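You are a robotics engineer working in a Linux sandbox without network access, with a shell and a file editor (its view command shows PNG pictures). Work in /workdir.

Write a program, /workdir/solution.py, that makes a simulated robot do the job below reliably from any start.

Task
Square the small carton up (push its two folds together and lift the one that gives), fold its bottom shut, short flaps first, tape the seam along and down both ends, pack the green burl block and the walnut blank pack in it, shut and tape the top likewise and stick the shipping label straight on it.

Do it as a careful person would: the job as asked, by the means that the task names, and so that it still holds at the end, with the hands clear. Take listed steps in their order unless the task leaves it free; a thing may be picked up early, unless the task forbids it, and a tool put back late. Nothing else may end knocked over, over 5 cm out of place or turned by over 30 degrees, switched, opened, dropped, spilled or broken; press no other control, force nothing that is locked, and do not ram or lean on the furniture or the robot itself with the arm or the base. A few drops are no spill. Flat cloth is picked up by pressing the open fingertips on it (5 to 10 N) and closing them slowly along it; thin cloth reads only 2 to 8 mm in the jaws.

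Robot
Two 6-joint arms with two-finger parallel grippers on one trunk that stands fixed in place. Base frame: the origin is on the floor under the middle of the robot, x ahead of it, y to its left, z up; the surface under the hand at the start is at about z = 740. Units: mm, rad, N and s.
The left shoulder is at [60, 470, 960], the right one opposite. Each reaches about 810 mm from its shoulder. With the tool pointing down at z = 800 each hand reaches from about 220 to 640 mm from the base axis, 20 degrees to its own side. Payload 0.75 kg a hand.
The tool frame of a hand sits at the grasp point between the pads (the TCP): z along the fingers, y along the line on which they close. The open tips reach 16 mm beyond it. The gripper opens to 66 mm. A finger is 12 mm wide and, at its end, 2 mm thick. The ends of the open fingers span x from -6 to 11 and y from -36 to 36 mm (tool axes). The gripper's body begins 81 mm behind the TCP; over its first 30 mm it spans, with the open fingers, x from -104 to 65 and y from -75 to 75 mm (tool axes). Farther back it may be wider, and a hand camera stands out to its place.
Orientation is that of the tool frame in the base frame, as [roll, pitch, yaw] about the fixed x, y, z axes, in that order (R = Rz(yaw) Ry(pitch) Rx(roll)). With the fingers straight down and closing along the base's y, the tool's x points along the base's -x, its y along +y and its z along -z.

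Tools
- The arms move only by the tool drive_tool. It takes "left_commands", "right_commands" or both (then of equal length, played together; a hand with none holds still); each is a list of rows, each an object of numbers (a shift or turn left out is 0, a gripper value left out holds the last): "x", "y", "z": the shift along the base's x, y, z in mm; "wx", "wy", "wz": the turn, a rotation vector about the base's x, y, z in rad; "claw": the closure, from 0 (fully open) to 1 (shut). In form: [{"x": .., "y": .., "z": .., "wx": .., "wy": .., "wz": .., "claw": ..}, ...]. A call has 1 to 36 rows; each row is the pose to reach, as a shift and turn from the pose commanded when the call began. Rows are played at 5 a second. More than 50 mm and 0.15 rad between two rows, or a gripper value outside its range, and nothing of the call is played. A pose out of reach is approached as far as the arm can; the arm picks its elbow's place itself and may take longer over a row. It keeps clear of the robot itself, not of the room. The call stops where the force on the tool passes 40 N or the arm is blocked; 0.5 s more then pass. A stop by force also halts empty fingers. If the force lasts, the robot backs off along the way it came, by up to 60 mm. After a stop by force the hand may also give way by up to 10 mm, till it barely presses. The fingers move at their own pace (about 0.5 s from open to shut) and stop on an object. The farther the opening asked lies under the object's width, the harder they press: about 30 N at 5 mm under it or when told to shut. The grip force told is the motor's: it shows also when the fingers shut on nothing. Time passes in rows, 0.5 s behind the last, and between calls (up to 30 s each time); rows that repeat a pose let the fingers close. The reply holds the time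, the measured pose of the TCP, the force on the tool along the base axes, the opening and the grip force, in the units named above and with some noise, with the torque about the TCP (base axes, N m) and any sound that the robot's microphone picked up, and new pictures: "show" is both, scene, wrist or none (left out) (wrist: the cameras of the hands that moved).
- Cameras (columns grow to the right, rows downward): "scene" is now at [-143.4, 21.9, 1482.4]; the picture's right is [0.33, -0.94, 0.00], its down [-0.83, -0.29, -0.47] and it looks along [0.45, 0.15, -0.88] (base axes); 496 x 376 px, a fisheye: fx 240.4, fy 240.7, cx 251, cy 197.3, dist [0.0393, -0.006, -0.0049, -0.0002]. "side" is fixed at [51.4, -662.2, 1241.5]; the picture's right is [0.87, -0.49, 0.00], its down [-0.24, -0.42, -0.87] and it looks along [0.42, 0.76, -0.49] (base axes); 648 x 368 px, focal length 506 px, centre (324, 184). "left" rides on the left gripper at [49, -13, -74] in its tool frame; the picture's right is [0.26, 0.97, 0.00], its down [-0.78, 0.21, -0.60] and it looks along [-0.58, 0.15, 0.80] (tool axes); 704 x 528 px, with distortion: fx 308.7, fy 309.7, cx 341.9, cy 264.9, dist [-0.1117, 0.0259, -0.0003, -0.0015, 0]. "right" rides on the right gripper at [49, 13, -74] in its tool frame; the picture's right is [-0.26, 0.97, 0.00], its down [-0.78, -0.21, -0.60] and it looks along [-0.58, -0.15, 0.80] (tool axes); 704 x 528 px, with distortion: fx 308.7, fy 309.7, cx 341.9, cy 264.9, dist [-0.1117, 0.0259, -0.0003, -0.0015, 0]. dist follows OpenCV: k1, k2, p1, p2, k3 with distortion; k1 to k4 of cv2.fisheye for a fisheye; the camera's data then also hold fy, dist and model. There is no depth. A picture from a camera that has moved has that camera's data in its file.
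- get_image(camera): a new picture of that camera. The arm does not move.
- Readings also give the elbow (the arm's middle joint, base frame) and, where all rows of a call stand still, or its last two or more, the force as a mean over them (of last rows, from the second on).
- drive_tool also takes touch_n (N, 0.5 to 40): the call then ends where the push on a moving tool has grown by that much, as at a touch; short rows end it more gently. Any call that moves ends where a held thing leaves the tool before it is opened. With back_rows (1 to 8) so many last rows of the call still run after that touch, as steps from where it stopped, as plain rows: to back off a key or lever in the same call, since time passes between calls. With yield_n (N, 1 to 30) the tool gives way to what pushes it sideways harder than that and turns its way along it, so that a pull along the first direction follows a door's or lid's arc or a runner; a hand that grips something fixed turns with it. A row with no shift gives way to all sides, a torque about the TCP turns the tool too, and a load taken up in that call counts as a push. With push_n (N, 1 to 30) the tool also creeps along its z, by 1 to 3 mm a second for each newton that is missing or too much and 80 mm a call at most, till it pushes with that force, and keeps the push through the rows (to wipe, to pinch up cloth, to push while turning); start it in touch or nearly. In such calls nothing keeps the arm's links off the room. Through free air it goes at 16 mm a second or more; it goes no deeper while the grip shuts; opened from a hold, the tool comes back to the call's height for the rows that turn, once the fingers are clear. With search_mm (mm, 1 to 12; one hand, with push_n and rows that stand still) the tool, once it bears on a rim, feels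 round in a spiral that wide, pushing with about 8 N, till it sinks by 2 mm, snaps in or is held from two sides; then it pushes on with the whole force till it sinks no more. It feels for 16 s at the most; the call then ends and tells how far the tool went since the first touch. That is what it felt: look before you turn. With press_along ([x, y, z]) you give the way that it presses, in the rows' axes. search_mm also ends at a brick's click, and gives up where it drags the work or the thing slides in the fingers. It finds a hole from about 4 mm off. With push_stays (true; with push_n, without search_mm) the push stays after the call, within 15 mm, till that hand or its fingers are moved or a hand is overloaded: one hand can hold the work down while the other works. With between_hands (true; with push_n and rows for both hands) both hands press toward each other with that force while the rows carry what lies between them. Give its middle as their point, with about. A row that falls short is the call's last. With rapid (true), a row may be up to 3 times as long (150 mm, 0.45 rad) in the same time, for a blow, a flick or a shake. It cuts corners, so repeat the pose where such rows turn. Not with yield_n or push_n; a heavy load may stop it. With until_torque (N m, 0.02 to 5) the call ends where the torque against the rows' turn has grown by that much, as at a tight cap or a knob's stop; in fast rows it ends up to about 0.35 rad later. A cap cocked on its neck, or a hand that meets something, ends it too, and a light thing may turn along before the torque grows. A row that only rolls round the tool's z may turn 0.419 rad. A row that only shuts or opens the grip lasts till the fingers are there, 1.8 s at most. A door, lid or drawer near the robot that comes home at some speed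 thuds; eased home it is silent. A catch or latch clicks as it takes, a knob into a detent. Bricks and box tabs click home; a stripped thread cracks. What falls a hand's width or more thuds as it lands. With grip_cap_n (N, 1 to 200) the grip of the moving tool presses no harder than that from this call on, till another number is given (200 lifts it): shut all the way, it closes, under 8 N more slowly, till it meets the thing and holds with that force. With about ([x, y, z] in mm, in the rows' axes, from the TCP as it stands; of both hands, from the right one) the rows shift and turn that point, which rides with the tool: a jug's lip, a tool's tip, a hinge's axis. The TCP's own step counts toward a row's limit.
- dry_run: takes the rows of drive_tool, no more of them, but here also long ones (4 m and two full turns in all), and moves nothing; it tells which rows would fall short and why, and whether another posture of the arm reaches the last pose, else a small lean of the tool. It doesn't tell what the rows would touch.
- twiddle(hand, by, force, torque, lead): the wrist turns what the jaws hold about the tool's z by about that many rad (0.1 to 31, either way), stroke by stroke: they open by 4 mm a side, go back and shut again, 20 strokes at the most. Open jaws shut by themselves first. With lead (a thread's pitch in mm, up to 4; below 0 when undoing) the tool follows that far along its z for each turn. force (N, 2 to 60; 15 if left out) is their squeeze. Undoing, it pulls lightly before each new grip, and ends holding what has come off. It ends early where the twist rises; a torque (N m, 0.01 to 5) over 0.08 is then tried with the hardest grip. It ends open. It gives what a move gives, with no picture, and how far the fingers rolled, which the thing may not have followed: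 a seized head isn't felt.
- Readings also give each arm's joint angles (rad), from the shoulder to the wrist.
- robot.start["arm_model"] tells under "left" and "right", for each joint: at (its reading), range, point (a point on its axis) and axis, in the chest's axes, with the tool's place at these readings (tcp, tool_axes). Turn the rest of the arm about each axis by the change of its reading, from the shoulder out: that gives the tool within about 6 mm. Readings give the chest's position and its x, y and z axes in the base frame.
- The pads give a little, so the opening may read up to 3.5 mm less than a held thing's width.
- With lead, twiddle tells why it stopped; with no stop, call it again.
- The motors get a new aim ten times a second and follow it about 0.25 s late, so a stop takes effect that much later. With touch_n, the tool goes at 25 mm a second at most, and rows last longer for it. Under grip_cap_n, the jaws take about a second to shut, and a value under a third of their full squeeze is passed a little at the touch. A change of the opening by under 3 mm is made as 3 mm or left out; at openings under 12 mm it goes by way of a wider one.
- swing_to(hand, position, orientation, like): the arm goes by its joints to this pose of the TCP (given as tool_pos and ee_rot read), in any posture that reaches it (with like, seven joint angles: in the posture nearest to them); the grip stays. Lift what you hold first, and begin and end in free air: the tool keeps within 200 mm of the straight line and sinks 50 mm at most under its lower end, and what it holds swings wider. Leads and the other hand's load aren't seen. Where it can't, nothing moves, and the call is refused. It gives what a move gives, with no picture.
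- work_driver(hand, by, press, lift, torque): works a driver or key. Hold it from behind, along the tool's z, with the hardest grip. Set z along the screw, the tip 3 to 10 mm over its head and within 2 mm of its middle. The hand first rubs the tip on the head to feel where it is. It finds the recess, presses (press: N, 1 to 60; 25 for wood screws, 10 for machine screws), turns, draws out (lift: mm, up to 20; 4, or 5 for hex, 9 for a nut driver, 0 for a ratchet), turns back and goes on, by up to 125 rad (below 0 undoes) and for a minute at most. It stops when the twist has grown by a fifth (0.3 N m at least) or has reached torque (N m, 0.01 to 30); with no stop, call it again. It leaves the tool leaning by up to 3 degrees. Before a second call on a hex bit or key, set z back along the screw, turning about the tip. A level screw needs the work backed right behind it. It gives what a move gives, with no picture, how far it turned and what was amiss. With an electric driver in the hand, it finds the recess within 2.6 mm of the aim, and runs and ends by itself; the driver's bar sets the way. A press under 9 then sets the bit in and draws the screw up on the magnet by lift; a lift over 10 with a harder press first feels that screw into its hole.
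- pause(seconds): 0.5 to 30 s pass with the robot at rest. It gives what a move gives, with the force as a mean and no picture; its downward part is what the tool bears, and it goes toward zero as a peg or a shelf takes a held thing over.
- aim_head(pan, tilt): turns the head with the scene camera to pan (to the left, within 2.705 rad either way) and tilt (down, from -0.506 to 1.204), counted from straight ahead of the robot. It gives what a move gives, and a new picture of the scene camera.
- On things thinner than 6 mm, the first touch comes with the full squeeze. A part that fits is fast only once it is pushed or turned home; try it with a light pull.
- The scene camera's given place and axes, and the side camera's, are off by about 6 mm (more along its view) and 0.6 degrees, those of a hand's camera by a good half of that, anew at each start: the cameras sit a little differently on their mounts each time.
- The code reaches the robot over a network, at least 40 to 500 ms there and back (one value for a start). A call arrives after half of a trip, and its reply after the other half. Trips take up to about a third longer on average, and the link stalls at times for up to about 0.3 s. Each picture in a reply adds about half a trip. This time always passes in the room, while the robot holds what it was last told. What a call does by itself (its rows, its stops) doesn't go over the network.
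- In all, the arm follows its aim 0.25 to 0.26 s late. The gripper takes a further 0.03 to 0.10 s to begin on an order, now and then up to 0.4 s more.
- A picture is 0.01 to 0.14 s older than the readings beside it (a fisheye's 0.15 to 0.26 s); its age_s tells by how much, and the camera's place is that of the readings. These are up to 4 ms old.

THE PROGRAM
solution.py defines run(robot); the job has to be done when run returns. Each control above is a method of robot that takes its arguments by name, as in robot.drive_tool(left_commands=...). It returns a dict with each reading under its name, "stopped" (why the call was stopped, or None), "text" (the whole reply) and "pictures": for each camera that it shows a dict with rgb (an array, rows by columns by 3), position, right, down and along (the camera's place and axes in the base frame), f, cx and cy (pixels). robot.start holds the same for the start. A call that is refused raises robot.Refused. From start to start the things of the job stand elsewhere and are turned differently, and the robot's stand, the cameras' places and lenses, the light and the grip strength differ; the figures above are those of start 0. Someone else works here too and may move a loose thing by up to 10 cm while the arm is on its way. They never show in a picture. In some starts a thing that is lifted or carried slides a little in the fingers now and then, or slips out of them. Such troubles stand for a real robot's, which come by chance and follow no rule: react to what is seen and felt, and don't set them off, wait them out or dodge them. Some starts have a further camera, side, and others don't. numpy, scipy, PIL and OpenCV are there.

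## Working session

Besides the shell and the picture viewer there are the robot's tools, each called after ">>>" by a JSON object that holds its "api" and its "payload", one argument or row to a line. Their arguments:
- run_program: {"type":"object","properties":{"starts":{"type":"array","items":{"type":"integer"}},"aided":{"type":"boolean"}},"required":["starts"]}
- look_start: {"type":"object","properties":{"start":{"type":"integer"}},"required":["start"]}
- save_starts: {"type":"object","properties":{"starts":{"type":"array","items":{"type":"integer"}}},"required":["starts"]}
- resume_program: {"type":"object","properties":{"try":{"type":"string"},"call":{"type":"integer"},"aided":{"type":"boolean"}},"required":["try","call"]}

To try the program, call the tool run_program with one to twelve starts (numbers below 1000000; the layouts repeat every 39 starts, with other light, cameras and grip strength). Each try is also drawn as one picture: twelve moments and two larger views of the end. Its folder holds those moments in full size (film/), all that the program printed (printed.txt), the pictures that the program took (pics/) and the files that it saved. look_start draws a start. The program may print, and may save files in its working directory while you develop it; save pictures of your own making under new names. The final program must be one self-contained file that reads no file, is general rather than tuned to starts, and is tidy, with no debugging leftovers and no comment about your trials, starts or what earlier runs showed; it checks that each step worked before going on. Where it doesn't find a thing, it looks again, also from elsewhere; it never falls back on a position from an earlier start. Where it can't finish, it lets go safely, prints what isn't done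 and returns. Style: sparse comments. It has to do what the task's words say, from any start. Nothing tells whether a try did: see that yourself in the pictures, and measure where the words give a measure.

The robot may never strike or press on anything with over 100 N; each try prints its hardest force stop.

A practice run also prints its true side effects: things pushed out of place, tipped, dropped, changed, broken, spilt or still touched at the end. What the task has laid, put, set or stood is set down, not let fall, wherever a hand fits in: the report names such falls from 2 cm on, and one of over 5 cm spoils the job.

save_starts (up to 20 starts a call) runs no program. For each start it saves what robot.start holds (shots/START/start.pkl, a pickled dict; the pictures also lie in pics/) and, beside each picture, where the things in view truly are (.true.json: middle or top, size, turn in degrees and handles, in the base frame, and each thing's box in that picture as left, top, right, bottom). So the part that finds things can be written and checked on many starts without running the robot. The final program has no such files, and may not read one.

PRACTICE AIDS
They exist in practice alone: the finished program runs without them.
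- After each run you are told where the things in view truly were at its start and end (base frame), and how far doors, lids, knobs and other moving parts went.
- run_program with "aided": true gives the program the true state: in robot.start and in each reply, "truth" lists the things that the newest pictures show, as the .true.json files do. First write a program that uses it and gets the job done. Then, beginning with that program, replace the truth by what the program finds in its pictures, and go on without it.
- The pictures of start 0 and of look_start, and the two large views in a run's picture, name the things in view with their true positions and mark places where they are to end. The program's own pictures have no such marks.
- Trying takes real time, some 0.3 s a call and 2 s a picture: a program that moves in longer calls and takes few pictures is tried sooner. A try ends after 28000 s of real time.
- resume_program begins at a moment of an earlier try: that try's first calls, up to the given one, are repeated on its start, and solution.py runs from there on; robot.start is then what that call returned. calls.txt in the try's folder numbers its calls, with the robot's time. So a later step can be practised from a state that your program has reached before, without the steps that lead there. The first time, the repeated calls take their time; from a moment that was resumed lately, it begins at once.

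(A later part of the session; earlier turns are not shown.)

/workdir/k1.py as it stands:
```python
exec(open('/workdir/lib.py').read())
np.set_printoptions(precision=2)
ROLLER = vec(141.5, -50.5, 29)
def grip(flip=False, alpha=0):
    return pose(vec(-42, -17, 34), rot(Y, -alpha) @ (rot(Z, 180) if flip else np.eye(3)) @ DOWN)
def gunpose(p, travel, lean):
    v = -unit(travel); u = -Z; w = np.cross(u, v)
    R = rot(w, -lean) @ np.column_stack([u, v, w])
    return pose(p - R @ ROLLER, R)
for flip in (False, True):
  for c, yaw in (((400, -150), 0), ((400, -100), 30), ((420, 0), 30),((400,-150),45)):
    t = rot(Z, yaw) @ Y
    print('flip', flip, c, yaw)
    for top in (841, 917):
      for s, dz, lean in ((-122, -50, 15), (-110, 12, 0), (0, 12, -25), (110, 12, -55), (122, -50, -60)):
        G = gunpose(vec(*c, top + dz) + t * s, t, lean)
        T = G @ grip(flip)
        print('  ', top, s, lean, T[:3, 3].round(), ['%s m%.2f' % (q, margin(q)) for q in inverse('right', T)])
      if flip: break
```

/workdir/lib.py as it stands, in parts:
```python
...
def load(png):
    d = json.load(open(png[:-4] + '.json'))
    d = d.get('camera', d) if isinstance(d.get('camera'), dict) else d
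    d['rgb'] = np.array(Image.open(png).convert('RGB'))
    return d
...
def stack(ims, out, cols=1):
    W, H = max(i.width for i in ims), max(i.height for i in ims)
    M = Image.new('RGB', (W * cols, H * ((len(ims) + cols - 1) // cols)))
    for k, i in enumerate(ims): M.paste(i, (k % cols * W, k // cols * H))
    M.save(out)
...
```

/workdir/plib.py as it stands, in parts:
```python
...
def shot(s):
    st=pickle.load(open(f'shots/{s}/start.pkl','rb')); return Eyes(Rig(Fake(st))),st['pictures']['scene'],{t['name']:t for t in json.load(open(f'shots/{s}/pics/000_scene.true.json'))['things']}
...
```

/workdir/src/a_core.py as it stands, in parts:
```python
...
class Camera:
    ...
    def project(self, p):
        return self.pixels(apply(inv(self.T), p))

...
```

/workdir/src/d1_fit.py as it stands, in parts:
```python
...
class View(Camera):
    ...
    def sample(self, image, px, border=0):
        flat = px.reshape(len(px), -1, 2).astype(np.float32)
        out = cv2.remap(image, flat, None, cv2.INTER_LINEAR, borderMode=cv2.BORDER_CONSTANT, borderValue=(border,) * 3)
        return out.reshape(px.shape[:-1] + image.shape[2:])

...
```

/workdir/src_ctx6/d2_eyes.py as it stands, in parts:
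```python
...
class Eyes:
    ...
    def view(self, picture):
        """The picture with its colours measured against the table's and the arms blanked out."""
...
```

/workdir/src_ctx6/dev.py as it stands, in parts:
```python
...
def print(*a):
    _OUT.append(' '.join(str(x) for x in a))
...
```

```bash
cd /workdir; cat src/dev.py; cat p.sh last.sh lg.py plib.py; cat ex/gunlib.py | head -80
```

```text
import pickle, json
np.set_printoptions(precision=1, suppress=True, linewidth=200)
LOG = []
import builtins
_OUT = []
def print(*a):
    _OUT.append(' '.join(str(x) for x in a))
SEEN = {}
def tstr(r):
    out = []
    for t in r.get('truth', []):
        n = t['name']
        if n.startswith('small carton ') and 'now' in t:
            if t['now'] not in (0, 178): out.append('%s=%.1f' % (''.join(w[0] for w in n.split()[2:]) if 'back' not in n else 'K' + ''.join(w[0] for w in n.split()[3:]), t['now']))
        elif n in ('small carton', 'red tape gun', 'shipping label') or 'tape' in n:
            if n != 'small carton' and SEEN.get(n) == (t['centre'], t['yaw'], t['tilt']): continue
            SEEN[n] = (t['centre'], t['yaw'], t['tilt'])
            out.append('%s%s y%d t%d;' % (n.split()[-1], [int(a) for a in t['centre']], t['yaw'], t['tilt']))
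    return ' '.join(sorted(out))
class Spy:
    def __init__(self, robot):
        self.r, self.start, self.Refused, self.n = robot, robot.start, robot.Refused, 0
        self.truth = {t['name']: t for t in robot.start.get('truth', [])}
        self.fresh = robot.start
        self.last = robot.start
    def __getattr__(self, name):
        f = getattr(self.r, name)
        def g(**a):
            r = f(**a)
            self.n += 1
            self.fresh = r
            if 'left_tool_pos' in r: self.last = r
            for t in r.get('truth', []): self.truth[t['name']] = t
            LOG.append(dict(n=self.n, name=name, args=a, reply={k: v for k, v in r.items() if k != 'pictures'},
                            pics={c: {k: v for k, v in p.items() if k != 'rgb'} for c, p in r.get('pictures', {}).items()}))
            if r.get('stopped'): print('  [%d] STOPPED %s' % (self.n, r['stopped'][:95]))
            for k in r:
                if 'sound' in k or 'heard' in k or 'short' in k: print('  [%d] %s: %s' % (self.n, k, r[k]))
            return r
        return g
def state(rig, tag=''):
    s = '[%d t=%.0f] %s' % (rig.robot.n, rig.last['time_s'], tag)
    for a in (rig.left, rig.right):
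        s += ' | %s p%s e%s F%s g%.0f' % (a.side[0].upper(), a.read[:3, 3].round().astype(int), (a.read[:3, 3] - a.goal[:3, 3]).round().astype(int), a.force.round().astype(int), a.opening)
    print(s)
def snap(rig, tag='', cams=('side',)):
    try:
        seen(rig, tag, cams)
    except Exception:
        print('      ', tstr(rig.robot.fresh))
def run(robot):
    rig = Rig(Spy(robot))
    try:
        experiment(rig)
    except Exception:
        import traceback
        print(traceback.format_exc()[-700:])
    finally:
        open('out.txt', 'w').write('\n'.join(_OUT) + '\n')
        pickle.dump(LOG, open('log.pkl', 'wb'))

CAM0 = {'right': pose([49, 13, -74], np.column_stack([[-0.26, 0.97, 0], [-0.78, -0.21, -0.60], [-0.58, -0.15, 0.80]])),
       'left': pose([49, -13, -74], np.column_stack([[0.26, 0.97, 0], [-0.78, 0.21, -0.60], [-0.58, 0.15, 0.80]]))}
for _T in CAM0.values():
    _u, _, _vt = np.linalg.svd(_T[:3, :3]); _T[:3, :3] = _u @ _vt
def dev_view(side, target, d, dist, up=None, off=22):
    """tool pose so that the camera looks at target from direction d (target above the fingers in the picture)"""
    d = unit(d)
    best = None
    for roll in ([0] if up is not None else range(0, 360, 15)):
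        C = pose(np.array(target) + d * dist, aim(-d, np.cross(up if up is not None else Z + 0.01 * X, d)) @ rot(Z, roll) @ rot(X, -off))
        T = C @ inv(CAM0[side])
        for q in inverse(side, T)[:1]:
            low = min(apply(T, [[x, y, z] for x in (-104, 65) for y in (-75, 75) for z in (-81, -111)] + [[0, 36, 16], [0, -36, 16]])[:, 2])
            sc = min(margin(q), 0.3) - 0.1 * abs(q[3]) - 0.03 * abs(q[5]) + min(low - 800, 0) / 100
            if best is None or sc > best[0]: best = (sc, T, q, low)
    return best
def flat_frame(rig):
    t = rig.robot.truth['small carton']
    return pose([t['centre'][0], t['centre'][1], 740], rot(Z, t['yaw'] + 90))
def theta(rig):
    rig.picture('scene')
    for t in rig.robot.fresh.get('truth', []):
        if t['name'] == 'small carton left wall': return t['now']
        if t['name'] == 'small carton back wall': return 180 - t['now']
    return -1
def sync(rig, arm, d=(0, 0, 0)):
    rig.swing(arm, shifted(arm.read, d), like=arm.q)
def gun_frame(rig):
    t = rig.robot.truth['red tape gun']
    return pose([t['centre'][0], t['centre'][1], 740], rot(Z, t['yaw']))
def gun(rig, cams=('right', 'scene', 'side')):
    for cam in cams:
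        rig.picture(cam)
        for t in rig.robot.fresh.get('truth', []):
            if t['name'] == 'red tape gun':
                return 'gun(%s) c%s yaw%d tilt%d h%s z%s' % (cam, np.array(t['centre']).astype(int), t['yaw'], t['tilt'], np.array(t['handles'][0]).astype(int), np.array(t['foot_top_z']).astype(int))
    return 'gun unseen'
NAMES = ['front', 'left', 'back', 'right']
def true_box(rig, cams=('scene',), show=True):
    """pose of the carton (z to its top), wall angle, flap angles from the truth"""
    seen = {}
    for c in cams:
        rig.picture(c)
        seen.update({t['name']: t for t in rig.robot.fresh.get('truth', [])})
    T = rig.robot.truth
    get = lambda n, d=0: T['small carton ' + n]['now'] if 'small carton ' + n in T else d
    ang = next((seen['small carton %s wall' % n]['now'] if n != 'back' else 180 - seen['small carton back wall']['now'] for n in NAMES[1:] if 'small carton %s wall' % n in seen), get('left wall', 90))
    up, lo = [get(n + ' top flap') for n in NAMES], [get(n + ' bottom flap') for n in NAMES]
    names = ['small carton'] + ['small carton %s wall' % n for n in NAMES[1:]] + ['small carton %s %s flap' % (n, e) for e in ('top', 'bottom') for n in NAMES]
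    pairs = [(P[0][:3, 3], seen[n]['centre']) for n, P in zip(names, panels(ang, up, lo)) if n in seen]
    A, B = (np.array(a, float) for a in zip(*pairs))
    Rm = Rotation.align_vectors(B - B.mean(0), A - A.mean(0))[0].as_matrix()
    F = pose(B.mean(0) - Rm @ A.mean(0), Rm)
    P = np.vstack([apply(T_, [h * (a, b, 1) for a in (1, -1) for b in (1, -1)]) for T_, h in panels(ang, up, lo)])
    rig.obstacles['carton'] = (F @ pose((P.max(0) + P.min(0)) / 2), (P.max(0) - P.min(0)) / 2)
    if show:
        f = lambda e: ' '.join('%.0f' % seen[n]['now'] if n in seen else '-' for n in ['small carton %s %s flap' % (k, e) for k in NAMES])
        print('      box', F[:3, 3].round().astype(int), 'x', (Rm[:, 0] * 100).round().astype(int), 'z', (Rm[:, 2] * 100).round().astype(int), 'ang %.1f' % ang, 'bot', f('bottom'), 'top', f('top'), 'n%d res %.1f' % (len(A), np.abs(apply(F, A) - B).max()))
    return F, ang
def level(F):
    """the level frame at F's origin whose x is the nearest to the base's x among F's horizontal axes"""
    best = max((s * F[:3, i] for i in range(3) for s in (1, -1)), key=lambda v: v[0])
    return pose(F[:3, 3], rot(Z, math.degrees(math.atan2(best[1], best[0]))))
def seen(rig, tag='', cams=('scene',)):
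    state(rig, tag)
    return true_box(rig, cams)
def rim(F, near=X):
    """level frame at the upper hinges, x along the seam"""
    x = F[:3, 0] * np.sign(F[:3, 0] @ near)
    return pose(F[:3, 3] + Z * DEEP / 2, rot(Z, math.degrees(math.atan2(x[1], x[0]))))
def thing(rig, name):
    t = rig.robot.truth[name]
    return pose([t['centre'][0], t['centre'][1], t['foot_top_z'][0]], rot(Z, t['yaw']))
def blocks(rig):
    print('      ', [(t['name'][:5], t['centre'], t['yaw'], t['tilt']) for t in rig.robot.fresh['truth'] if t['name'] in ('green burl block', 'walnut blank pack')])
#!/bin/bash
grep -v '^\s*$' $(/workdir/last.sh)out.txt | grep -v "force on the tool changed" | cut -c1-${1:-220}
#!/bin/bash
ls -d /workdir/runs/*/ | tail -1
import pickle,sys,subprocess,numpy as np
d=subprocess.getoutput('./last.sh') if len(sys.argv)<4 else sys.argv[3]
for e in pickle.load(open(d+'/log.pkl','rb')):
    r=e['reply']
    if int(sys.argv[1])<=e['n']<=int(sys.argv[2]) and e['name']!='get_image':
        f=lambda k:str(np.round(r[k]).astype(int).tolist()).replace(',','')
        print(e['n'],e['name'][:5],'L',f('left_tool_pos'),f('left_contact_force'),'R',f('right_tool_pos'),f('right_contact_force'),(r.get('stopped') or '')[:30])
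from lib import *
import time
for f in ('b_robot','c_carton','d1_fit','d2_eyes'): exec(open('/workdir/src/%s.py'%f).read())
class Fake:
    def __init__(s,st): s.start=st
def shot(s):
    st=pickle.load(open(f'shots/{s}/start.pkl','rb')); return Eyes(Rig(Fake(st))),st['pictures']['scene'],{t['name']:t for t in json.load(open(f'shots/{s}/pics/000_scene.true.json'))['things']}
def draw(view,edges,p,half=60,sc=5,solids=None):
    u,v=view.project(np.array(p,float)).astype(int); rgb=view.rgb.copy(); rgb[view.hidden>0]//=2; rgb[view.hidden>0,2]+=60
    im=Image.fromarray(rgb).crop((u-half,v-half,u+half,v+half)).resize((int(2*half*sc),)*2,Image.BICUBIC); d=ImageDraw.Draw(im)
    if solids is not None: edges=edges[~screened(view.T[:3,3],edges.mean(1),solids)]
    for a,b in (view.project(edges)-(u-half,v-half)+.5)*sc: d.line([*(a*.8+b*.2),*(a*.2+b*.8)],fill=(0,255,255))
    return im

NAMES = ['front', 'left', 'back', 'right']
def truth_carton(seen, mem):
    get = lambda n, d=0: mem['small carton ' + n]['now'] if 'small carton ' + n in mem else d
    ang = next((seen['small carton %s wall' % n]['now'] if n != 'back' else 180 - seen['small carton back wall']['now'] for n in NAMES[1:] if 'small carton %s wall' % n in seen), get('left wall', 90))
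    up, lo = [get(n + ' top flap') for n in NAMES], [get(n + ' bottom flap') for n in NAMES]
    names = ['small carton'] + ['small carton %s wall' % n for n in NAMES[1:]] + ['small carton %s %s flap' % (n, e) for e in ('top', 'bottom') for n in NAMES]
    pairs = [(P[0][:3, 3], seen[n]['centre']) for n, P in zip(names, panels(ang, up, lo)) if n in seen]
    if len(pairs) < 4: return None
    A, B = (np.array(a, float) for a in zip(*pairs))
    Rm = Rotation.align_vectors(B - B.mean(0), A - A.mean(0))[0].as_matrix()
    F = pose(B.mean(0) - Rm @ A.mean(0), Rm)
    if F[2, 1] > 0.99:
        C = F @ pose((-75 * math.cos(math.radians(ang)) * -1, 0, 0), LYING.T)
        return Carton('lying', (*C[:2, 3], heading(C), ang, 0, *up))
    if F[2, 2] < -0.99:
        C = F @ pose(R=rot(Y, 180)); return Carton('on flaps', (*F[:2, 3], heading(C), 180 - ang, F[2, 3] - 866.5, lo[0], lo[3], lo[2], lo[1]))
    if F[2, 2] > 0.99: return Carton('on bottom', (*F[:2, 3], heading(F), ang, F[2, 3] - 794.1, *up))
def frames(run, cam='scene'):
    run = glob.glob('/workdir/runs/%s*/' % run)[0]
    log = pickle.load(open(run + 'log.pkl', 'rb')); files = sorted(glob.glob(run + 'pics/*_%s.png' % cam), key=lambda f: int(f.split('/')[-1].split('_')[0]))
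    ents = []; last = None; mem = {}
    for e in log:
        r = e['reply']
        if 'left_tool_pos' in r: last = r
        seen = {t['name']: t for t in r.get('truth', [])}; mem = {**mem, **seen}
        if cam in e['pics']: ents.append((e, last, seen, mem))
    for f, (e, last, seen, mem) in zip(files[-len(ents):], ents):
        if last: yield f, e, last, seen, mem
def watch(rig, target, d, dist, off=20, side='left'):
    b = dev_view(side, target, d, dist, off=off)
    rig.swing(getattr(rig, side), b[1], like=b[2])
def grip_true(rig):
    t = rig.robot.truth['red tape gun']
    c, h = np.array(t['centre'], float), np.array(t['handles'][0], float)
    Rm = Rotation.align_vectors([unit(h - c), -rig.right.read[:3, 1]], [unit(vec(-94, -17, 0)), Y], weights=[10, 1])[0].as_matrix()
    G = pose(c - Rm @ vec(0, 0, 29), Rm)
    return G, inv(G) @ rig.right.read
def gsnap(rig, tag, cams=('scene',)):
    F, ang = true_box(rig, cams, show=False)
    B = rim(F)
    G, rel = grip_true(rig)
    W = inv(B) @ G
    R = rig.right
    r = rig.last
    print('[%d] %s: box %s %.1f | roller %s lean %.0f roll %.0f | grip %s phi %.0f pry %.0f g%.1f | e%s F%s M%s' % (rig.robot.n, tag, B[:2, 3].round().astype(int), math.degrees(math.atan2(B[1, 0], B[0, 0])),
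        (apply(W, ROLLER) - CARD * Z).round().astype(int), math.degrees(math.atan2(-W[0, 0], -W[2, 0])), math.degrees(math.asin(W[1, 0])), rel[:3, 3].round().astype(int), math.degrees(math.atan2(rel[0, 2], -rel[2, 2])),
        math.degrees(math.asin(rel[0, 1])), R.opening, (B[:3, :3].T @ (R.read[:3, 3] - R.goal[:3, 3])).round().astype(int), (B[:3, :3].T @ R.force).round().astype(int), (B[:3, :3].T @ r['right_moment'] * 100).round().astype(int)))
    return B, rel
def holding(rig):
    rig.right.carry(5, *apply(inv(GUN_GRIP), [(20, 0, 29), ROLLER]))
def adopt(arm, effort):
    arm.cmd = arm.command(arm.q, effort, 0); arm.effort = effort
```

```bash
cd /workdir; for f in ex/k1.py ex/k2.py ex/k3.py ex/l1.py q9.py; do echo "#### $f"; cat $f; done; ls runs | tail -30 | tr '\n' ' '
```

```text
#### ex/k1.py
def experiment(rig):
    L, R = rig.left, rig.right
    holding(rig)
    adopt(L, -14 * Z)
    sync(rig, R)
    B, G = gsnap(rig, 'now', ('scene', 'side'))
    rig.go(L, L.goal, shifted(L.goal, 40 * Z), shifted(L.goal, 150 * Y + 100 * Z))
    rig.go(R, gun_at(B, G, -100, 60, 0, -250))
    put_gun(rig, pose((440, -600, 740), rot(Z, -125)), G)
    rig.go(R, shifted(R.goal, 100 * Z))
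    F, ang = seen(rig, 'gun down')
    tumble(rig, shifted(level(F), -15 * Z), pose((365, -100, TABLE + CARD + DEEP / 2 + 15)), SHORT + 2 * CARD, 925, (180, 0), (104, 78))
    F, ang = seen(rig, 'flipped')
    spread_flaps(rig, rim(F))
    F, ang = seen(rig, 'spread', ('scene', 'side'))
    print([t for t in rig.robot.truth.values() if 'inside' in t['name'] or 'tape' in t['name']])
#### ex/k2.py
def experiment(rig):
    L, R = rig.left, rig.right
    F, ang = seen(rig, 'start')
    swivel(rig, rim(F), pose((345, -70, 845), rot(Z, 3)))
    F, ang = seen(rig, 'swivelled')
    spread_flaps(rig, rim(F))
    F, ang = seen(rig, 'spread')
    rest(rig)
    floor = TABLE + CARD
    for name, h in (('green burl block', 34), ('walnut blank pack', 22)):
        while not carry_block(rig, thing(rig, name), h, packing(rim(F), floor, h)):
            rig.picture('scene'); blocks(rig)
        floor += h
        F, ang = seen(rig, 'packed', ('scene', 'side')); blocks(rig)
    rest(rig, L)
    swivel(rig, rim(F), pose((365, -85, 845), rot(Z, -37)), 27)
    F, ang = seen(rig, 'swivelled', ('scene', 'side')); blocks(rig)
    fold_short_flaps(rig, rim(F))
    F, ang = seen(rig, 'shorts', ('scene', 'side'))
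    fold_long_flaps(rig, rim(F), 30)
    F, ang = seen(rig, 'longs', ('scene', 'side'))
    straddle(rig, rim(F))
    F, ang = seen(rig, 'straddled', ('scene', 'side'))
#### ex/k3.py
def experiment(rig):
    L, R = rig.left, rig.right
    L.goal, L.effort = L.read, -20 * Z
    F, ang = seen(rig, 'start')
    rest(rig, R)
    rig.picture('scene')
    A = gun_frame(rig)
    take_gun(rig, A)
    B, G = gsnap(rig, 'taken', ('scene', 'side'))
    tape_seam(rig, B, GUN_GRIP)
    B, G = gsnap(rig, 'taped', ('scene', 'side'))
    put_gun(rig, pose((450, -540, 740), rot(Z, -125)), GUN_GRIP)
    rest(rig)
    F, ang = seen(rig, 'end', ('scene', 'side'))
#### ex/l1.py
def experiment(rig):
    L, R = rig.left, rig.right
    rest(rig)
    rig.call('aim_head', pan=0.0, tilt=0.85)
    T = rig.robot.truth
    print(T['shipping label'], T.get('label feeder'), T.get('carton leaflet'))
    c = np.array(T['shipping label']['centre'], float)
    watch(rig, c, vec(-1, 0.2, 0.5), 190); rig.picture('left')
    watch(rig, c - 40 * X, vec(-1, 0.6, 0.02), 190); rig.picture('left')
    watch(rig, c - 40 * X, vec(-0.3, 1, 0.15), 170); rig.picture('left')
    rest(rig, L)
    c = np.array(T['carton leaflet']['centre'], float)
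    watch(rig, c + vec(-50, -90, -50), vec(-1, -0.2, 0.8), 200, side='right'); rig.picture('right')
#### q9.py
from plib import *
exec(open('src/e_moves.py').read())
def m(paths): return min(ease(a,p)[0] for a,p in paths.items())
def table(name,f,xs,ys):
    print(name,' x=',xs)
    for y in ys: print('  %5d'%y,' '.join('%5.2f'%max(f(x,y),-1) for x in xs))
xs=(325,345,365,385,410)
table('shorts stood',lambda x,y:m(short_paths(placed(x,y,917,-90))),xs,(-90,-110,-130,-150))
for yaw in (-12,-22,-32):
  table('bottom %d: longs/straddle'%yaw,lambda x,y:min(m(long_paths(placed(x,y,917,yaw),0)),ease('left',straddling(placed(x,y,917,yaw)))[0]),xs,(-110,-130,-150))
  table('  tape',lambda x,y:ease('right',taping(placed(x,y,917,yaw)))[0],xs,(-110,-130,-150))
  table('  flip',lambda x,y:m(tumble_paths(placed(x,y,854,yaw),placed(x,-180,806,0),157,925,(180,0),(110,76))[0]),xs,(-110,-130,-150))
table('spread',lambda x,y:m(spread_paths(placed(x,y,845,0))),xs,(-140,-160,-180))
for yaw in (3,15): table('pack %d'%yaw,lambda x,y:min(ease('left',packing(placed(x,y,845,yaw),f,h))[0] for f,h in ((744,34),(778,22))),xs,(-30,-50,-70,-90))
for yaw in (-37,-47):
  table('top %d shorts'%yaw,lambda x,y:m(short_paths(placed(x,y,845,yaw))),xs,(-70,-90,-110))
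  table('  longs/straddle/tape',lambda x,y:min(m(long_paths(placed(x,y,845,yaw),30)),ease('left',straddling(placed(x,y,845,yaw)))[0],ease('right',taping(placed(x,y,845,yaw)))[0]),xs,(-70,-90,-110))
037_start32 038_start32 039_start32 040_start32 041_start32 042_start32 043_start32 044_start32 045_start32 046_start32 047_start32 048_start32 049_start32 050_start32 051_start32 052_start32 053_start32 054_start32 055_start32 056_start32 057_start32 058_start32 059_start32 060_start32 061_start32 062_start32 063_start32 064_start32 065_start32 066_start8 
```

```bash
cd /workdir; cat tab.py; python3 tab.py 2>&1 | head -50; ls -t ex | head -30 | tr '\n' ' '
```

```text
import json,glob,pickle,collections
names=collections.Counter()
for s in range(39):
    T={}
    for f in glob.glob(f'shots/{s}/pics/*.true.json'):
        for t in json.load(open(f))['things']:
            T[t['name']]=t
    for n in T: names[n]+=1
    def g(n):
        t=T.get(n)
        if not t: return '   -   '
        return '%4d %4d %3d y%4d'%(*t['centre'],t.get('yaw',0))
    d=pickle.load(open(f'shots/{s}/start.pkl','rb'))
    print(s,'|',' | '.join(g(n) for n in ['small carton','green burl block','walnut blank pack','shipping label','label feeder','maple pen blank']), 'side' in d['pictures'])
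    for n in T:
        if 'tape' in n: print('      ',T[n])
print(names)
0 |  427   -8 742 y -70 |  359  233 757 y 102 |  454  294 751 y -75 |  547  231 815 y -90 |  573  231 777 y -90 |  397  415 785 y -90 True
1 |  395 -135 742 y -90 |  335   65 757 y  -4 |  363  146 751 y -14 |  505  140 815 y -90 |  531  140 777 y -90 |  347  405 785 y -90 True
2 |  420  -85 742 y -86 |  455  148 757 y  54 |  489  310 751 y-104 |  596  250 815 y -70 |  621  259 777 y -70 |  397  505 785 y -90 True
3 |  395 -135 742 y -90 |  372   79 757 y   9 |  317  241 751 y  10 |  505  140 815 y -90 |  531  140 777 y -90 |  347  315 785 y -90 True
4 |  470 -192 742 y -94 |  338   53 757 y -88 |  360  191 751 y 165 |  555  140 815 y -90 |  581  140 777 y -90 |  397  360 785 y -90 True
5 |  495  -35 742 y -90 |  532  128 757 y -17 |  500  262 751 y  75 |  605  240 815 y -90 |  631  240 777 y -90 |  447  460 785 y -90 True
6 |    -    |  353   78 757 y-158 |  385  184 751 y  22 |  589  170 815 y -93 |    -    |  397  360 785 y -90 True
7 |  406 -130 742 y-115 |  342  103 757 y -26 |  395  255 751 y -49 |  547  206 815 y-115 |  570  195 777 y-115 |  347  410 785 y -90 True
8 |  445  -85 742 y -90 |  348  107 757 y 173 |  347  234 751 y  -1 |  555  190 815 y -90 |  581  190 777 y -90 |  397  455 785 y -90 True
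9 |  465 -133 742 y-106 |  395  119 757 y -73 |  518  152 751 y -67 |  635  156 815 y -78 |    -    |  447  365 785 y -90 True
10 |  498 -180 742 y -91 |  393   25 757 y-106 |  283  101 751 y -95 |  546   31 815 y -62 |  569   43 777 y -62 |  347  355 785 y -90 True
11 |  423 -108 742 y -76 |  345  211 757 y-105 |  475  257 751 y-102 |  608   72 815 y-100 |    -    |  397  405 785 y -90 True
12 |  465  -68 742 y-110 |  364  123 757 y-167 |  335  215 751 y   4 |  505  190 815 y -90 |  531  190 777 y -90 |  347  365 785 y -90 True
13 |  438  -68 742 y -87 |  398  131 757 y -40 |  419  268 751 y  25 |  562  233 815 y-112 |    -    |  397  410 785 y -90 True
14 |  455  -50 742 y -66 |  326  163 757 y -74 |  487  288 751 y-105 |  575  227 815 y -88 |  601  228 777 y -88 |  397  460 785 y -90 True
15 |  433  -90 742 y -91 |  418   87 757 y 180 |  356  288 751 y -13 |  511  251 815 y-114 |  535  240 777 y-114 |  397  415 785 y -90 True
16 |  518  -27 742 y -91 |  443  134 757 y -12 |  434  267 751 y-114 |  586  269 815 y -80 |  612  273 777 y -80 |  397  505 785 y -90 True
17 |  397 -158 742 y -63 |  365   34 757 y -16 |  421  212 751 y 162 |  556   78 815 y -92 |    -    |  397  315 785 y -90 True
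18 |  420  -44 742 y -97 |  379  191 757 y  52 |  374  304 751 y 178 |  561  253 815 y-127 |  582  238 777 y-127 |  397  460 785 y -90 True
19 |  418 -161 742 y -90 |  367   51 757 y 137 |  401  192 751 y  69 |  561  112 815 y-110 |    -    |  397  315 785 y -90 True
20 |  322   -3 742 y -88 |  311  202 757 y 121 |  335  360 751 y  14 |  522  292 815 y -86 |  548  294 777 y -86 |  347  510 785 y -90 True
21 |  489  -68 742 y -92 |  350  142 757 y  14 |  345  288 751 y 140 |  514  223 815 y -88 |  540  224 777 y -88 |  397  505 785 y -90 True
22 |  474 -217 742 y-130 |  403   56 757 y -77 |  362  178 751 y-159 |  494   61 815 y -92 |  520   60 777 y -92 |  347  310 785 y -90 True
23 |  369  -76 742 y -73 |  478  152 757 y  83 |  354  194 751 y  53 |  575  149 815 y-106 |    -    |    -    True
24 |  406  -51 742 y -52 |  365  160 757 y 169 |  410  302 751 y -39 |  554  204 815 y-118 |    -    |  397  415 785 y -90 True
25 |  374 -125 742 y -85 |  377   74 757 y-163 |  457  201 751 y -88 |  584  183 815 y-105 |    -    |  397  360 785 y -90 True
26 |  369 -158 742 y -76 |  462   43 757 y-179 |  380  227 751 y 158 |  519  173 815 y-100 |    -    |  347  315 785 y -90 True
27 |  442  -94 742 y-116 |  369  130 757 y-177 |  388  264 751 y -40 |  527  123 815 y -61 |  550  136 777 y -61 |  347  410 785 y -90 True
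28 |  445 -135 742 y -90 |  410  249 757 y-176 |  385  165 751 y   4 |  555  140 815 y -90 |    -    |  397  405 785 y -90 True
29 |  403  -51 742 y -85 |  364  122 757 y-173 |  393  247 751 y -29 |  555  140 815 y -96 |    -    |  397  365 785 y -90 True
30 |  407 -281 742 y -82 |  350  -10 757 y -41 |  517  139 751 y-178 |  548  -20 815 y -88 |    -    |    -    True
31 |  397  -76 742 y -73 |  362  134 757 y   1 |  362  275 751 y  30 |  496  269 815 y -80 |  522  274 777 y -80 |  397  460 785 y -90 True
32 |  417  -20 742 y -84 |  390  190 757 y  -5 |  404  340 751 y  96 |  584  305 815 y-118 |  607  292 777 y-118 |  397  510 785 y -90 True
33 |  447 -105 742 y -76 |  422  104 757 y-149 |  370  255 751 y-141 |  552  172 815 y-102 |    -    |  347  410 785 y -90 True
34 |  415 -138 742 y -77 |  321   84 757 y-152 |  351  203 751 y -30 |  606  128 815 y -85 |  632  130 777 y -85 |  347  410 785 y -90 True
35 |    -    |  396  -19 757 y  98 |  357  135 751 y   6 |  513    1 815 y-117 |    -    |  397  260 785 y -90 True
36 |  482  -85 742 y -98 |  354   90 757 y  72 |  302  256 751 y  79 |  547  172 815 y-103 |  572  166 777 y-103 |  347  455 785 y -90 True
37 |  464 -100 742 y-104 |  370  108 757 y  86 |  427  240 751 y -10 |  564  179 815 y -69 |  588  188 777 y -69 |  397  405 785 y -90 True
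38 |  438  -95 742 y -91 |  416   75 757 y 170 |  405  297 751 y   5 |  505  190 815 y -90 |  531  190 777 y -90 |  347  455 785 y -90 True
Counter({'green burl block': 39, 'small carton inside': 39, 'walnut blank pack': 39, 'shipping label': 39, 'small carton front bottom flap': 39, 'small carton left bottom flap': 39, 'small carton left wall': 38, 'small carton': 37, 'small carton back bottom flap': 37, 'maple pen blank': 37, 'small carton back wall': 35, 'small carton left top flap': 29, 'blue sealing ring': 29, 'small carton front top flap': 25, 'label feeder': 24, 'small carton right bottom flap': 19, 'small carton back top flap': 16, 'small carton right wall': 8, 'push-in hose tail': 2, 'wide steel washer': 2, 'small carton right top flap': 2, 'fittings board': 1, 'carton leaflet': 1})
l1.py k3.py k2.py k1.py j3.py j2.py j1.py i9.py i8.py gunlib.py i7.py i6.py i5.py i4.py i3.py i2.py i1.py h8.py h7.py h5.py h6.py h4.py h3.py h2.py h1.py drag.py g3.py g2.py g1.py f8.py 
```

```bash
cd /workdir; for f in ex/h5.py ex/h6.py ex/h7.py ex/h8.py ex/i1.py ex/i2.py ex/i3.py ex/i4.py ex/j1.py ex/j2.py ex/j3.py; do echo "#### $f"; cat $f; done | cut -c1-200; cat q7.py q8.py
```

```text
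#### ex/h5.py
def experiment(rig):
    L, R = rig.left, rig.right
    sync(rig, L); sync(rig, R)
    F, ang = seen(rig, 'rest')
    tumble(rig, shifted(level(F), 8 * Z), pose((378, -110, TABLE + DEEP / 2 + FLAP)), LONG + 2 * CARD, TABLE + 172)
    seen(rig, 'stood', ('scene', 'side'))
#### ex/h6.py
def experiment(rig):
    L, R = rig.left, rig.right
    sync(rig, L); sync(rig, R)
    width = LONG + 2 * CARD
    first = True
    for tilt, eff, gl in ((60, 17, 0), (60, 24, 0), (40, 17, 0), (78, 17, 0), (78, 17, 40)):
        F, ang = true_box(rig, show=False)
        centre = level(F)
        def P(z, a=45): return {h: shifted(centre, (z + 10) * Z) @ pose(R=rot(Y, a - 45)) @ tip((0, -SIGN[h.side] * width / 2, 0), tilted(h.side, tilt, 90), (-3.5, 0, 16)) for h in (L, R)}
        inw = {a: SIGN[a.side] * centre[:3, 1] for a in (L, R)}
        if first: rig.travel({a: posture(a.side, shifted(p, -50 * inw[a] + 110 * Z), p) for a, p in P(0).items()}, {L: 0, R: 56})
        first = False
        rig.drive({a: [shifted(p, -25 * inw[a])] for a, p in P(0).items()}, {L: gl, R: 56})
        rig.push({a: [p] for a, p in P(0).items()}, speed=50)
        for z in (0, 30, 0):
            rig.push({a: [p] for a, p in P(z).items()}, efforts={a: eff * inw[a] for a in inw}, speed=100)
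            if z: seen(rig, 'tilt%d eff%d z%d' % (tilt, eff, z))
        rig.push({a: [shifted(p, -25 * inw[a])] for a, p in P(0).items()})
#### ex/h7.py
def experiment(rig):
    L, R = rig.left, rig.right
    sync(rig, L); sync(rig, R)
    rig.go(L, shifted(L.goal, 60 * Y + 60 * Z))
    rig.go(R, shifted(R.goal, -20 * Y + 110 * Z))
    F, ang = seen(rig, 'stood')
    A = rim(F, -Y)
    swivel(rig, A, pose((370, -100, A[2, 3])))
    F, ang = seen(rig, 'yawed')
    spread_flaps(rig, rim(F))
    F, ang = seen(rig, 'flared', ('scene', 'side'))
    fold_short_flaps(rig, rim(F))
    F, ang = seen(rig, 'shorts', ('scene', 'side'))
#### ex/h8.py
def experiment(rig):
    L, R = rig.left, rig.right
    sync(rig, L); sync(rig, R)
    rig.go(L, shifted(L.goal, 60 * Y + 90 * Z))
    rig.go(R, shifted(R.goal, -20 * Y + 90 * Z))
    F, ang = seen(rig, 'stood')
    fold_short_flaps(rig, rim(F, Y))
    F, ang = seen(rig, 'shorts', ('scene', 'side'))
    rig.go(L, shifted(L.goal, 160 * Y + 20 * Z))
    rig.go(R, shifted(R.goal, 40 * Z))
    A = rim(F, -Y)
    swivel(rig, A, pose((350, -120, A[2, 3])))
    F, ang = seen(rig, 'yawed')
    fold_long_flaps(rig, rim(F))
#### ex/i1.py
def experiment(rig):
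    L, R = rig.left, rig.right
    sync(rig, L); sync(rig, R)
    F, ang = seen(rig, 'stood')
    for target, r, hold in ((142, 44, 0), (142, 44, 15), (160, 50, 2), (175, 50, 10)):
        B = rim(F, Y)
        steps = ((65, 50, 10, 24), (100, 46, 0, 24), (120, 44, 0, 20), (142, 44, 0, 16), (target, r, 0, 10), (100, 46, 0, 24), (40, 70, 0, 24))
        paths = flap_paths(rig, B, steps, 36, shift=8)
        rig.push({a: p[:5] for a, p in paths.items()}, speed=80, hold=hold)
        snap(rig, 'peak %d %d' % (target, hold), ('scene',))
        rig.push({a: p[5:] for a, p in paths.items()})
        F, ang = true_box(rig)
    rig.call('pause', seconds=20)
    true_box(rig)
#### ex/i2.py
def experiment(rig):
    L, R = rig.left, rig.right
    sync(rig, L); sync(rig, R)
    rig.drive({L: [shifted(L.goal, 40 * Z), shifted(L.goal, 160 * Y + 60 * Z)], R: [shifted(R.goal, 40 * Z), shifted(R.goal, 80 * Z)]})
    F, ang = seen(rig, 'stood')
    A = rim(F, -Y)
    swivel(rig, A, pose((335, -120, A[2, 3])))
    F, ang = seen(rig, 'yawed')
    fold_long_flaps(rig, rim(F))
#### ex/i3.py
def experiment(rig):
    L, R = rig.left, rig.right
    sync(rig, L)
    R.cmd = R.command(R.q, -8 * Z, 0); R.effort = -8 * Z
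    F, ang = seen(rig, 'stood')
    B = rim(F)
    straddle(rig, B)
    F, ang = seen(rig, 'straddled', ('scene', 'side'))
    rig.go(R, shifted(R.goal, -100 * Y + 30 * Z), grip_cap_n=200)
    pick_gun(rig)
    print(gun(rig))
    state(rig)
#### ex/i4.py
def experiment(rig):
    L, R = rig.left, rig.right
    R.weight = 4.5
    sync(rig, R)
    L.cmd = L.command(L.q, -12 * Z, 0); L.effort = -12 * Z
    rig.call('aim_head', pan=-0.3, tilt=0.85)
    F, ang = seen(rig, 'stood')
    print(gun(rig), roller_true(rig))
    B = rim(F)
    ex = B[:3, 0]
    P = lambda x, z, lean: gunpose(apply(B, (x, 0, z + CARD)), lean, -ex)
    rig.go(R, shifted(R.goal, 120 * Z))
    rig.travel({R: posture('right', P(140, 10, 0), P(122, -55, 10))})
    gsnap(rig, 'above')
    rig.go(R, P(140, -55, 10), speed=60)
    gsnap(rig, 'beside')
    rig.go(R, P(122, -55, 10), speed=30)
    rig.go(R, effort=-6 * ex, hold=2)
    gsnap(rig, 'pressed')
    rig.go(R, P(122, -5, 10), effort=-6 * ex, speed=30)
    gsnap(rig, 'up')
    rig.drive({R: [P(118, 8, 10), P(110, 12, 10), P(40, 12, 10)]}, efforts={R: [-5 * ex - 5 * Z, -8 * Z, -8 * Z]}, speed=30)
    gsnap(rig, 'along', ('scene', 'left', 'side', 'right'))
#### ex/j1.py
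def experiment(rig):
    L, R = rig.left, rig.right
    holding(rig)
    adopt(L, -14 * Z)
    B, G = gsnap(rig, 'above', ('scene', 'side'))
    ex = B[:3, 0]
    sync(rig, R)
    P = lambda x, z, lean: gun_at(B, G, x, z, lean)
    rig.go(R, P(-126, -66, -59), effort=6 * ex)
    for lean in (-50, -42, -34, -26):
        rig.go(R, P(-126 - max(lean + 44, 0) * 0.5, -66, lean), effort=6 * ex, speed=30, spin=0.3)
        gsnap(rig, 'tilt %d' % lean)
    rig.go(R, P(-135, -80, -26), effort=6 * ex, speed=30)
    gsnap(rig, 'pull')
    rig.go(R, P(-175, -70, -26), speed=40)
    gsnap(rig, 'away', ('scene', 'side'))
    rig.go(L, L.goal, shifted(L.goal, 50 * Z + 60 * Y))
    gsnap(rig, 'left off', ('scene', 'side'))
    watch(rig, apply(B, (-120, 0, -40)), B[:3, :3] @ vec(-0.25, 1, 0.45), 190)
    gsnap(rig, 'watch', ('scene', 'left'))
#### ex/j2.py
def experiment(rig):
    L, R = rig.left, rig.right
    holding(rig)
    sync(rig, R); sync(rig, L)
    B, G = gsnap(rig, 'now', ('scene', 'side'))
    rig.go(L, shifted(L.goal, 150 * Y + 80 * Z))
    rig.go(R, gun_at(B, G, -185, 40, -25), gun_at(B, G, -100, 60, 0, -150))
    put_gun(rig, pose((440, -540, 740), rot(Z, -125)), G)
    print(gun(rig))
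    rig.go(R, shifted(R.goal, 150 * Z))
    watch(rig, apply(B, (113, 0, -40)), B[:3, :3] @ vec(0.8, -0.6, 0.5), 190, side='right')
    rig.picture('right')
    rig.go(R, shifted(R.goal, 100 * Z - 150 * Y))
    watch(rig, apply(B, (-113, 0, -40)), B[:3, :3] @ vec(-1, 0.3, 0.6), 200)
    rig.picture('left'); rig.picture('scene')
#### ex/j3.py
def experiment(rig):
    L, R = rig.left, rig.right
    holding(rig)
    adopt(L, -14 * Z)
    sync(rig, R)
    B, G = gsnap(rig, 'now', ('scene', 'side'))
    ex = B[:3, 0]
    P = lambda x, z, lean: gun_at(B, G, x, z, lean)
    rig.go(R, P(-134, -10, -64), P(-126, -10, -64), speed=30)
    gsnap(rig, 'touch')
    for k, f in enumerate((5, 7, 9, 11, 13, 15, 17)):
        rig.go(R, effort=f * ex)
        rig.go(R, P(-126, -18 - 8 * k, -64), effort=f * ex, speed=20)
        gsnap(rig, 'N %d' % f)
    rig.go(R, P(-127, -66, -42), P(-135, -66, -26), effort=8 * ex, speed=30, spin=0.4)
    gsnap(rig, 'tilted')
    rig.go(R, P(-175, -66, -26), speed=40)
    rig.go(R, P(-185, 40, -25), gun_at(B, G, -100, 60, 0, -200))
    gsnap(rig, 'away', ('scene', 'side'))
from plib import *
E={};ims=[]
for s in range(39):
    eyes,pic,T=shot(s); tilt=math.asin(-pic['along'][2])
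    cal=tilt>0.9 and eyes.calibrate(pic)
    t0=time.time(); v=eyes.view(pic); out='%d %s edge %d'%(s,'cal' if cal else '   ',find_table_edge(v))
    def err(n,A,dy=0,mod=180):
        if n not in T: return ' | ?' if A is None else ' | (%s)'%A[:2,3]
        if A is None: return ' | %s NONE'%n[:5]
        e=np.r_[A[:2,3]-T[n]['centre'][:2],(heading(A)-T[n]['yaw']-dy+mod/2)%mod-mod/2]
        if cal: E.setdefault(n,[]).append(e)
        return ' | %s'%e
    for n in BLOCKS: out+=err(n,find_block(v,n,TABLE))
    out+=err('shipping label',find_label(v),90)+err('small carton',find_flat(v),90)
    G=find_gun(v); out+=' gun '+('%s %.0f'%(G[:2,3].round(),heading(G)) if G is not None else 'NONE')
    if G is not None and len(ims)<6 and cal: e,_,so=gun_edges(G); ims.append(draw(v,e,G[:3,3]+20*Z,40,6,so))
    print(out,'%.1fs'%(time.time()-t0))
for n,e in E.items(): print(n,np.median(e,0),np.std(e,0))
stack(ims,'v/a.png',3)
from plib import *
eyes,pic,T=shot(32); print(eyes.calibrate(pic), eyes.mount[:3,3], np.degrees(rotvec(eyes.mount[:3,:3])))
rng=np.random.default_rng(1); ims=[]
for run in sys.argv[1:]:
  for f,e,last,seen,mem in frames(run):
    tb=truth_carton(seen,mem)
    if tb is None: continue
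    eyes.rig.last=last; v=eyes.view(load(f))
    g=Carton(tb.stance,tb.state+rng.uniform(-1,1,9)*(15,15,6,4,0,12,12,12,12)); t=time.time()
    b,q=find_carton(v,g); err=b.state-tb.state
    print(run,f[-13:-10],tb.stance[-5:],tb.state.round().astype(int),'err',err.round().astype(int),'%.2f %.1fs'%(q,time.time()-t))
    if np.abs(err[:3]).max()>4.5 and len(ims)<8: ed,w,so=b.edges(); ims.append(draw(v,ed[w>0],b.frame[:3,3]+30*Z,60,3.6,so))
if ims: stack(ims,'v/a.png',4)
```

View /workdir/start0/pics/000_scene.png

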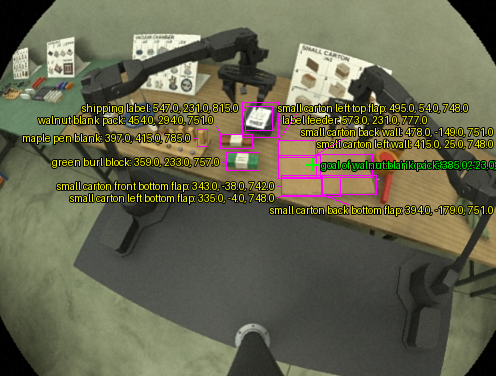

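```bash
cd /workdir; sed -n 1,60p lib.py | cut -c1-220; cat > r1.py <<'E'
from plib import *
ims=[]
for s in (20,0,16,32,5,30,22,14,24,31,12,35):
    eyes,pic,T=shot(s); v=eyes.view(pic)
    xs,ys=np.arange(800,150,-3.),np.arange(450,-1000,-3.)
    P=np.stack([*np.meshgrid(xs,ys,indexing='ij'),np.full((len(xs),len(ys)),740.)],-1)
    im=Image.fromarray(v.sample(v.rgb,v.project(P))); d=ImageDraw.Draw(im); d.text((2,2),str(s),fill=(255,255,0))
    for y in (-800,-600,-400,-200,0): d.line([((450-y)/3,0),((450-y)/3,8)],fill=(0,255,255)); d.text(((450-y)/3,8),str(y),fill=(0,255,255))
    for x in (300,500,700): d.line([(474,(800-x)/3),(483,(800-x)/3)],fill=(0,255,255))
    ims.append(im)
stack(ims,'v/a.png',3)
E
python3 r1.py
```

```text
import json, pickle, glob, sys
exec(open('/workdir/src/a_core.py').read())
from PIL import Image, ImageDraw
np.set_printoptions(precision=1, suppress=True, linewidth=200)
def load(png):
    d = json.load(open(png[:-4] + '.json'))
    d = d.get('camera', d) if isinstance(d.get('camera'), dict) else d
    d['rgb'] = np.array(Image.open(png).convert('RGB'))
    return d
def ortho(cam, T, u0, u1, v0, v1, s=2.0, grid=20):
    us, vs = np.arange(u0, u1, 1 / s), np.arange(v1, v0, -1 / s)
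    U, V = np.meshgrid(us, vs)
    px = cam.project(apply(T, np.stack([U, V, 0 * U], -1))).astype(np.float32)
    im = Image.fromarray(cv2.remap(cam.rgb, px[..., 0], px[..., 1], cv2.INTER_CUBIC))
    d = ImageDraw.Draw(im)
    if grid:
        for u in range(int(math.ceil(u0 / grid)) * grid, int(u1), grid):
            for v in range(int(math.ceil(v0 / grid)) * grid, int(v1), grid):
                x, y = (u - u0) * s, (v1 - v) * s
                d.line([x - 2, y, x + 2, y], fill=(0, 255, 255)); d.line([x, y - 2, x, y + 2], fill=(0, 255, 255))
            d.text(((u - u0) * s - 8, 0), str(u), fill=(255, 255, 0))
        for v in range(int(math.ceil(v0 / grid)) * grid, int(v1), grid): d.text((0, (v1 - v) * s - 5), str(v), fill=(255, 255, 0))
    return im
def stack(ims, out, cols=1):
    W, H = max(i.width for i in ims), max(i.height for i in ims)
    M = Image.new('RGB', (W * cols, H * ((len(ims) + cols - 1) // cols)))
    for k, i in enumerate(ims): M.paste(i, (k % cols * W, k // cols * H))
    M.save(out)
def corners(t):
    s=np.array(t['size'])/2
    return apply(pose(t['centre'],rot(Z,t['yaw'])),[s*(a,b,c) for a in (1,-1) for b in (1,-1) for c in (1,-1)])
def pnp(cam,things,prior=(10,0.05)):
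    H,W=cam.rgb.shape[:2]
    use=[t for t in things if 'box' in t and len(t.get('size',[]))==3 and t.get('tilt',0)<3 and any(k in t['name'] for k in ('block','pack','label','flap','maple')) and t['size'][2]<80]
    if len(use)<3: return None
    P=np.array([corners(t) for t in use]); Bx=np.array([t['box'] for t in use],float)
    ok=(Bx>[2,2,2,2])&(Bx<[W-3,H-3,W-3,H-3])
    ok&=ok.all(1,keepdims=True)
    if ok.sum()<12: return None
    def T(x): return cam.T@pose(x[:3],from_rotvec(x[3:]))
    def res(x):
        p=cam.pixels(apply(inv(T(x)),P)); return (np.hstack([p.min(1),p.max(1)])-Bx)[ok]
    x=np.zeros(6)
    for sc in (10,3,0.7): x=least_squares(lambda x:np.r_[res(x),x[:3]/prior[0]*.3,x[3:]/prior[1]*.3],x,loss='cauchy',f_scale=sc,x_scale=[1,1,1,.003,.003,.003]).x
    return T(x),res(x)
```

View /workdir/v/a.png

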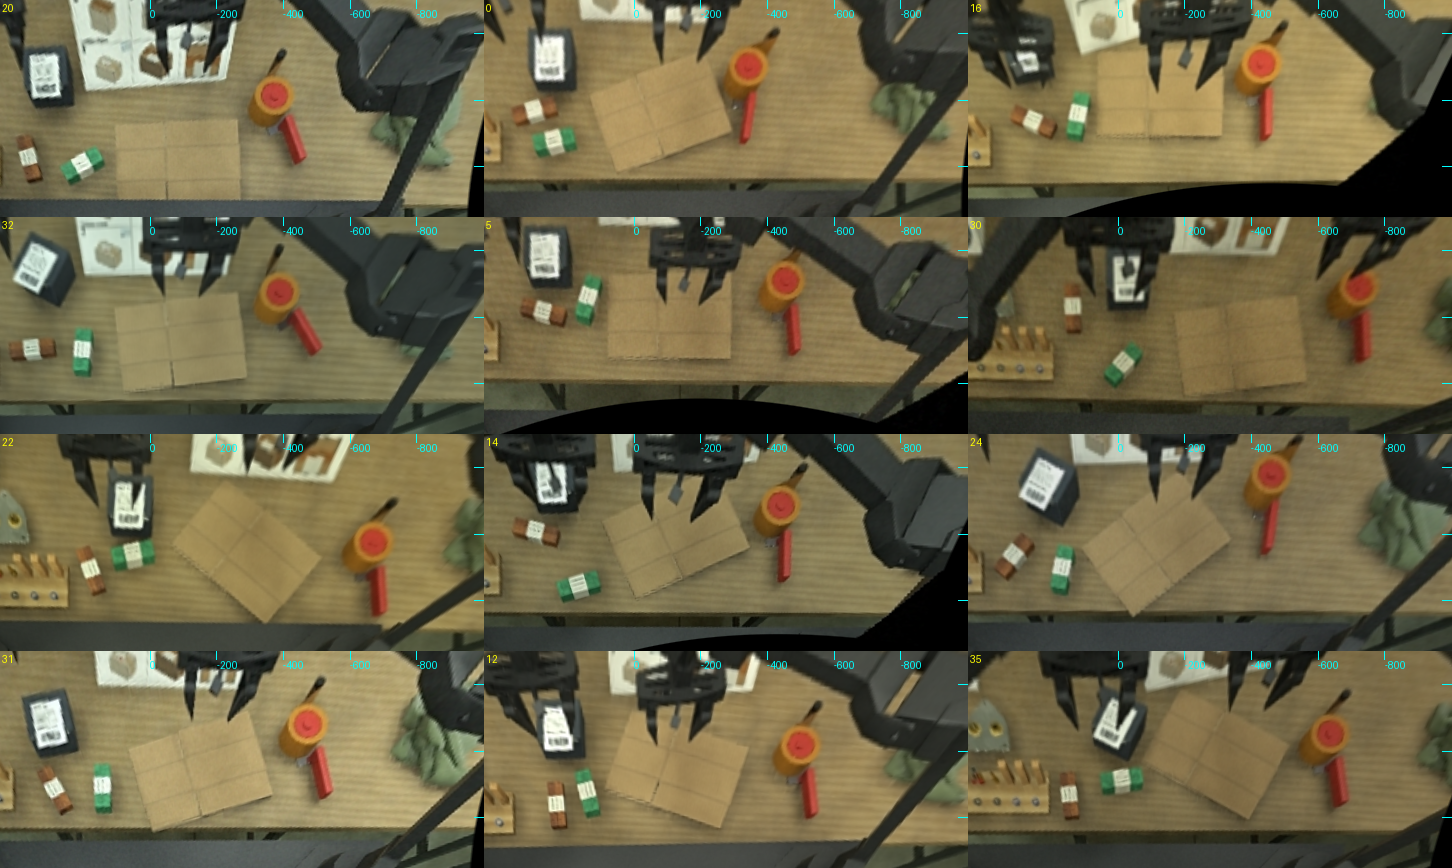

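```bash
cd /workdir; python3 - <<'E'
import json,glob
T={}
for f in glob.glob('shots/8/pics/*.true.json'):
    d=json.load(open(f)); print([k for k in d]); 
    for t in d['things']: T[t['name']]=t
for n in ('shipping label','small carton inside','green burl block','label feeder','small carton'): print(T.get(n))
E
ls runs/066*/ runs/066*/pics; head -c 1500 runs/066*/out.txt
```

```text
['time_s', 'things']
['time_s', 'things']
['time_s', 'things']
['time_s', 'things']
{'name': 'shipping label', 'centre': [555.0, 190.0, 815.0], 'size': [76.0, 114.0, 0.0], 'yaw': -90.0, 'tilt': 0, 'foot_top_z': [814.0, 816.0], 'box': [249, 226, 326, 311]}
{'name': 'small carton inside', 'top': [400.0, -85.0, 818.0], 'size': [208.0, 138.0], 'yaw': -90.0}
{'name': 'green burl block', 'centre': [348.0, 107.0, 757.0], 'size': [120.0, 45.0, 34.0], 'yaw': 173.0, 'tilt': 0, 'foot_top_z': [740.0, 774.0], 'box': [209, -20, 290, 131]}
{'name': 'label feeder', 'centre': [581.0, 190.0, 777.0], 'size': [120.0, 118.0, 75.0], 'yaw': -90.0, 'tilt': 0, 'foot_top_z': [740.0, 815.0], 'box': [233, 216, 337, 326]}
{'name': 'small carton', 'centre': [445.0, -85.0, 742.0], 'size': [220.0, 101.0, 4.0], 'yaw': -90.0, 'tilt': 0, 'foot_top_z': [740.0, 743.0], 'box': [17, 40, 181, 180]}
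runs/066_start8/:
calls.txt
film
film.png
log.pkl
out.txt
pics
printed.txt
solution.py

runs/066_start8/pics:
000_left.json
000_left.png
000_right.json
000_right.png
000_scene.json
000_scene.png
000_side.json
000_side.png
005_scene.json
005_scene.png
007_left.json
007_left.png
010_left.json
010_left.png
012_left.json
012_left.png
{'name': 'shipping label', 'centre': [555.0, 190.0, 815.0], 'size': [76.0, 114.0, 0.0], 'yaw': -90.0, 'tilt': 0, 'foot_top_z': [814.0, 816.0]} {'name': 'label feeder', 'centre': [581.0, 190.0, 777.0], 'size': [120.0, 118.0, 75.0], 'yaw': -90.0, 'tilt': 0, 'foot_top_z': [740.0, 815.0]} None
Traceback (most recent call last):
  File "solution.py", line 928, in run
    experiment(rig)
    ~~~~~~~~~~^^^^^
  File "solution.py", line 1046, in experiment
    c = np.array(T['carton leaflet']['centre'], float)
                 ~^^^^^^^^^^^^^^^^^^
KeyError: 'carton leaflet'
```

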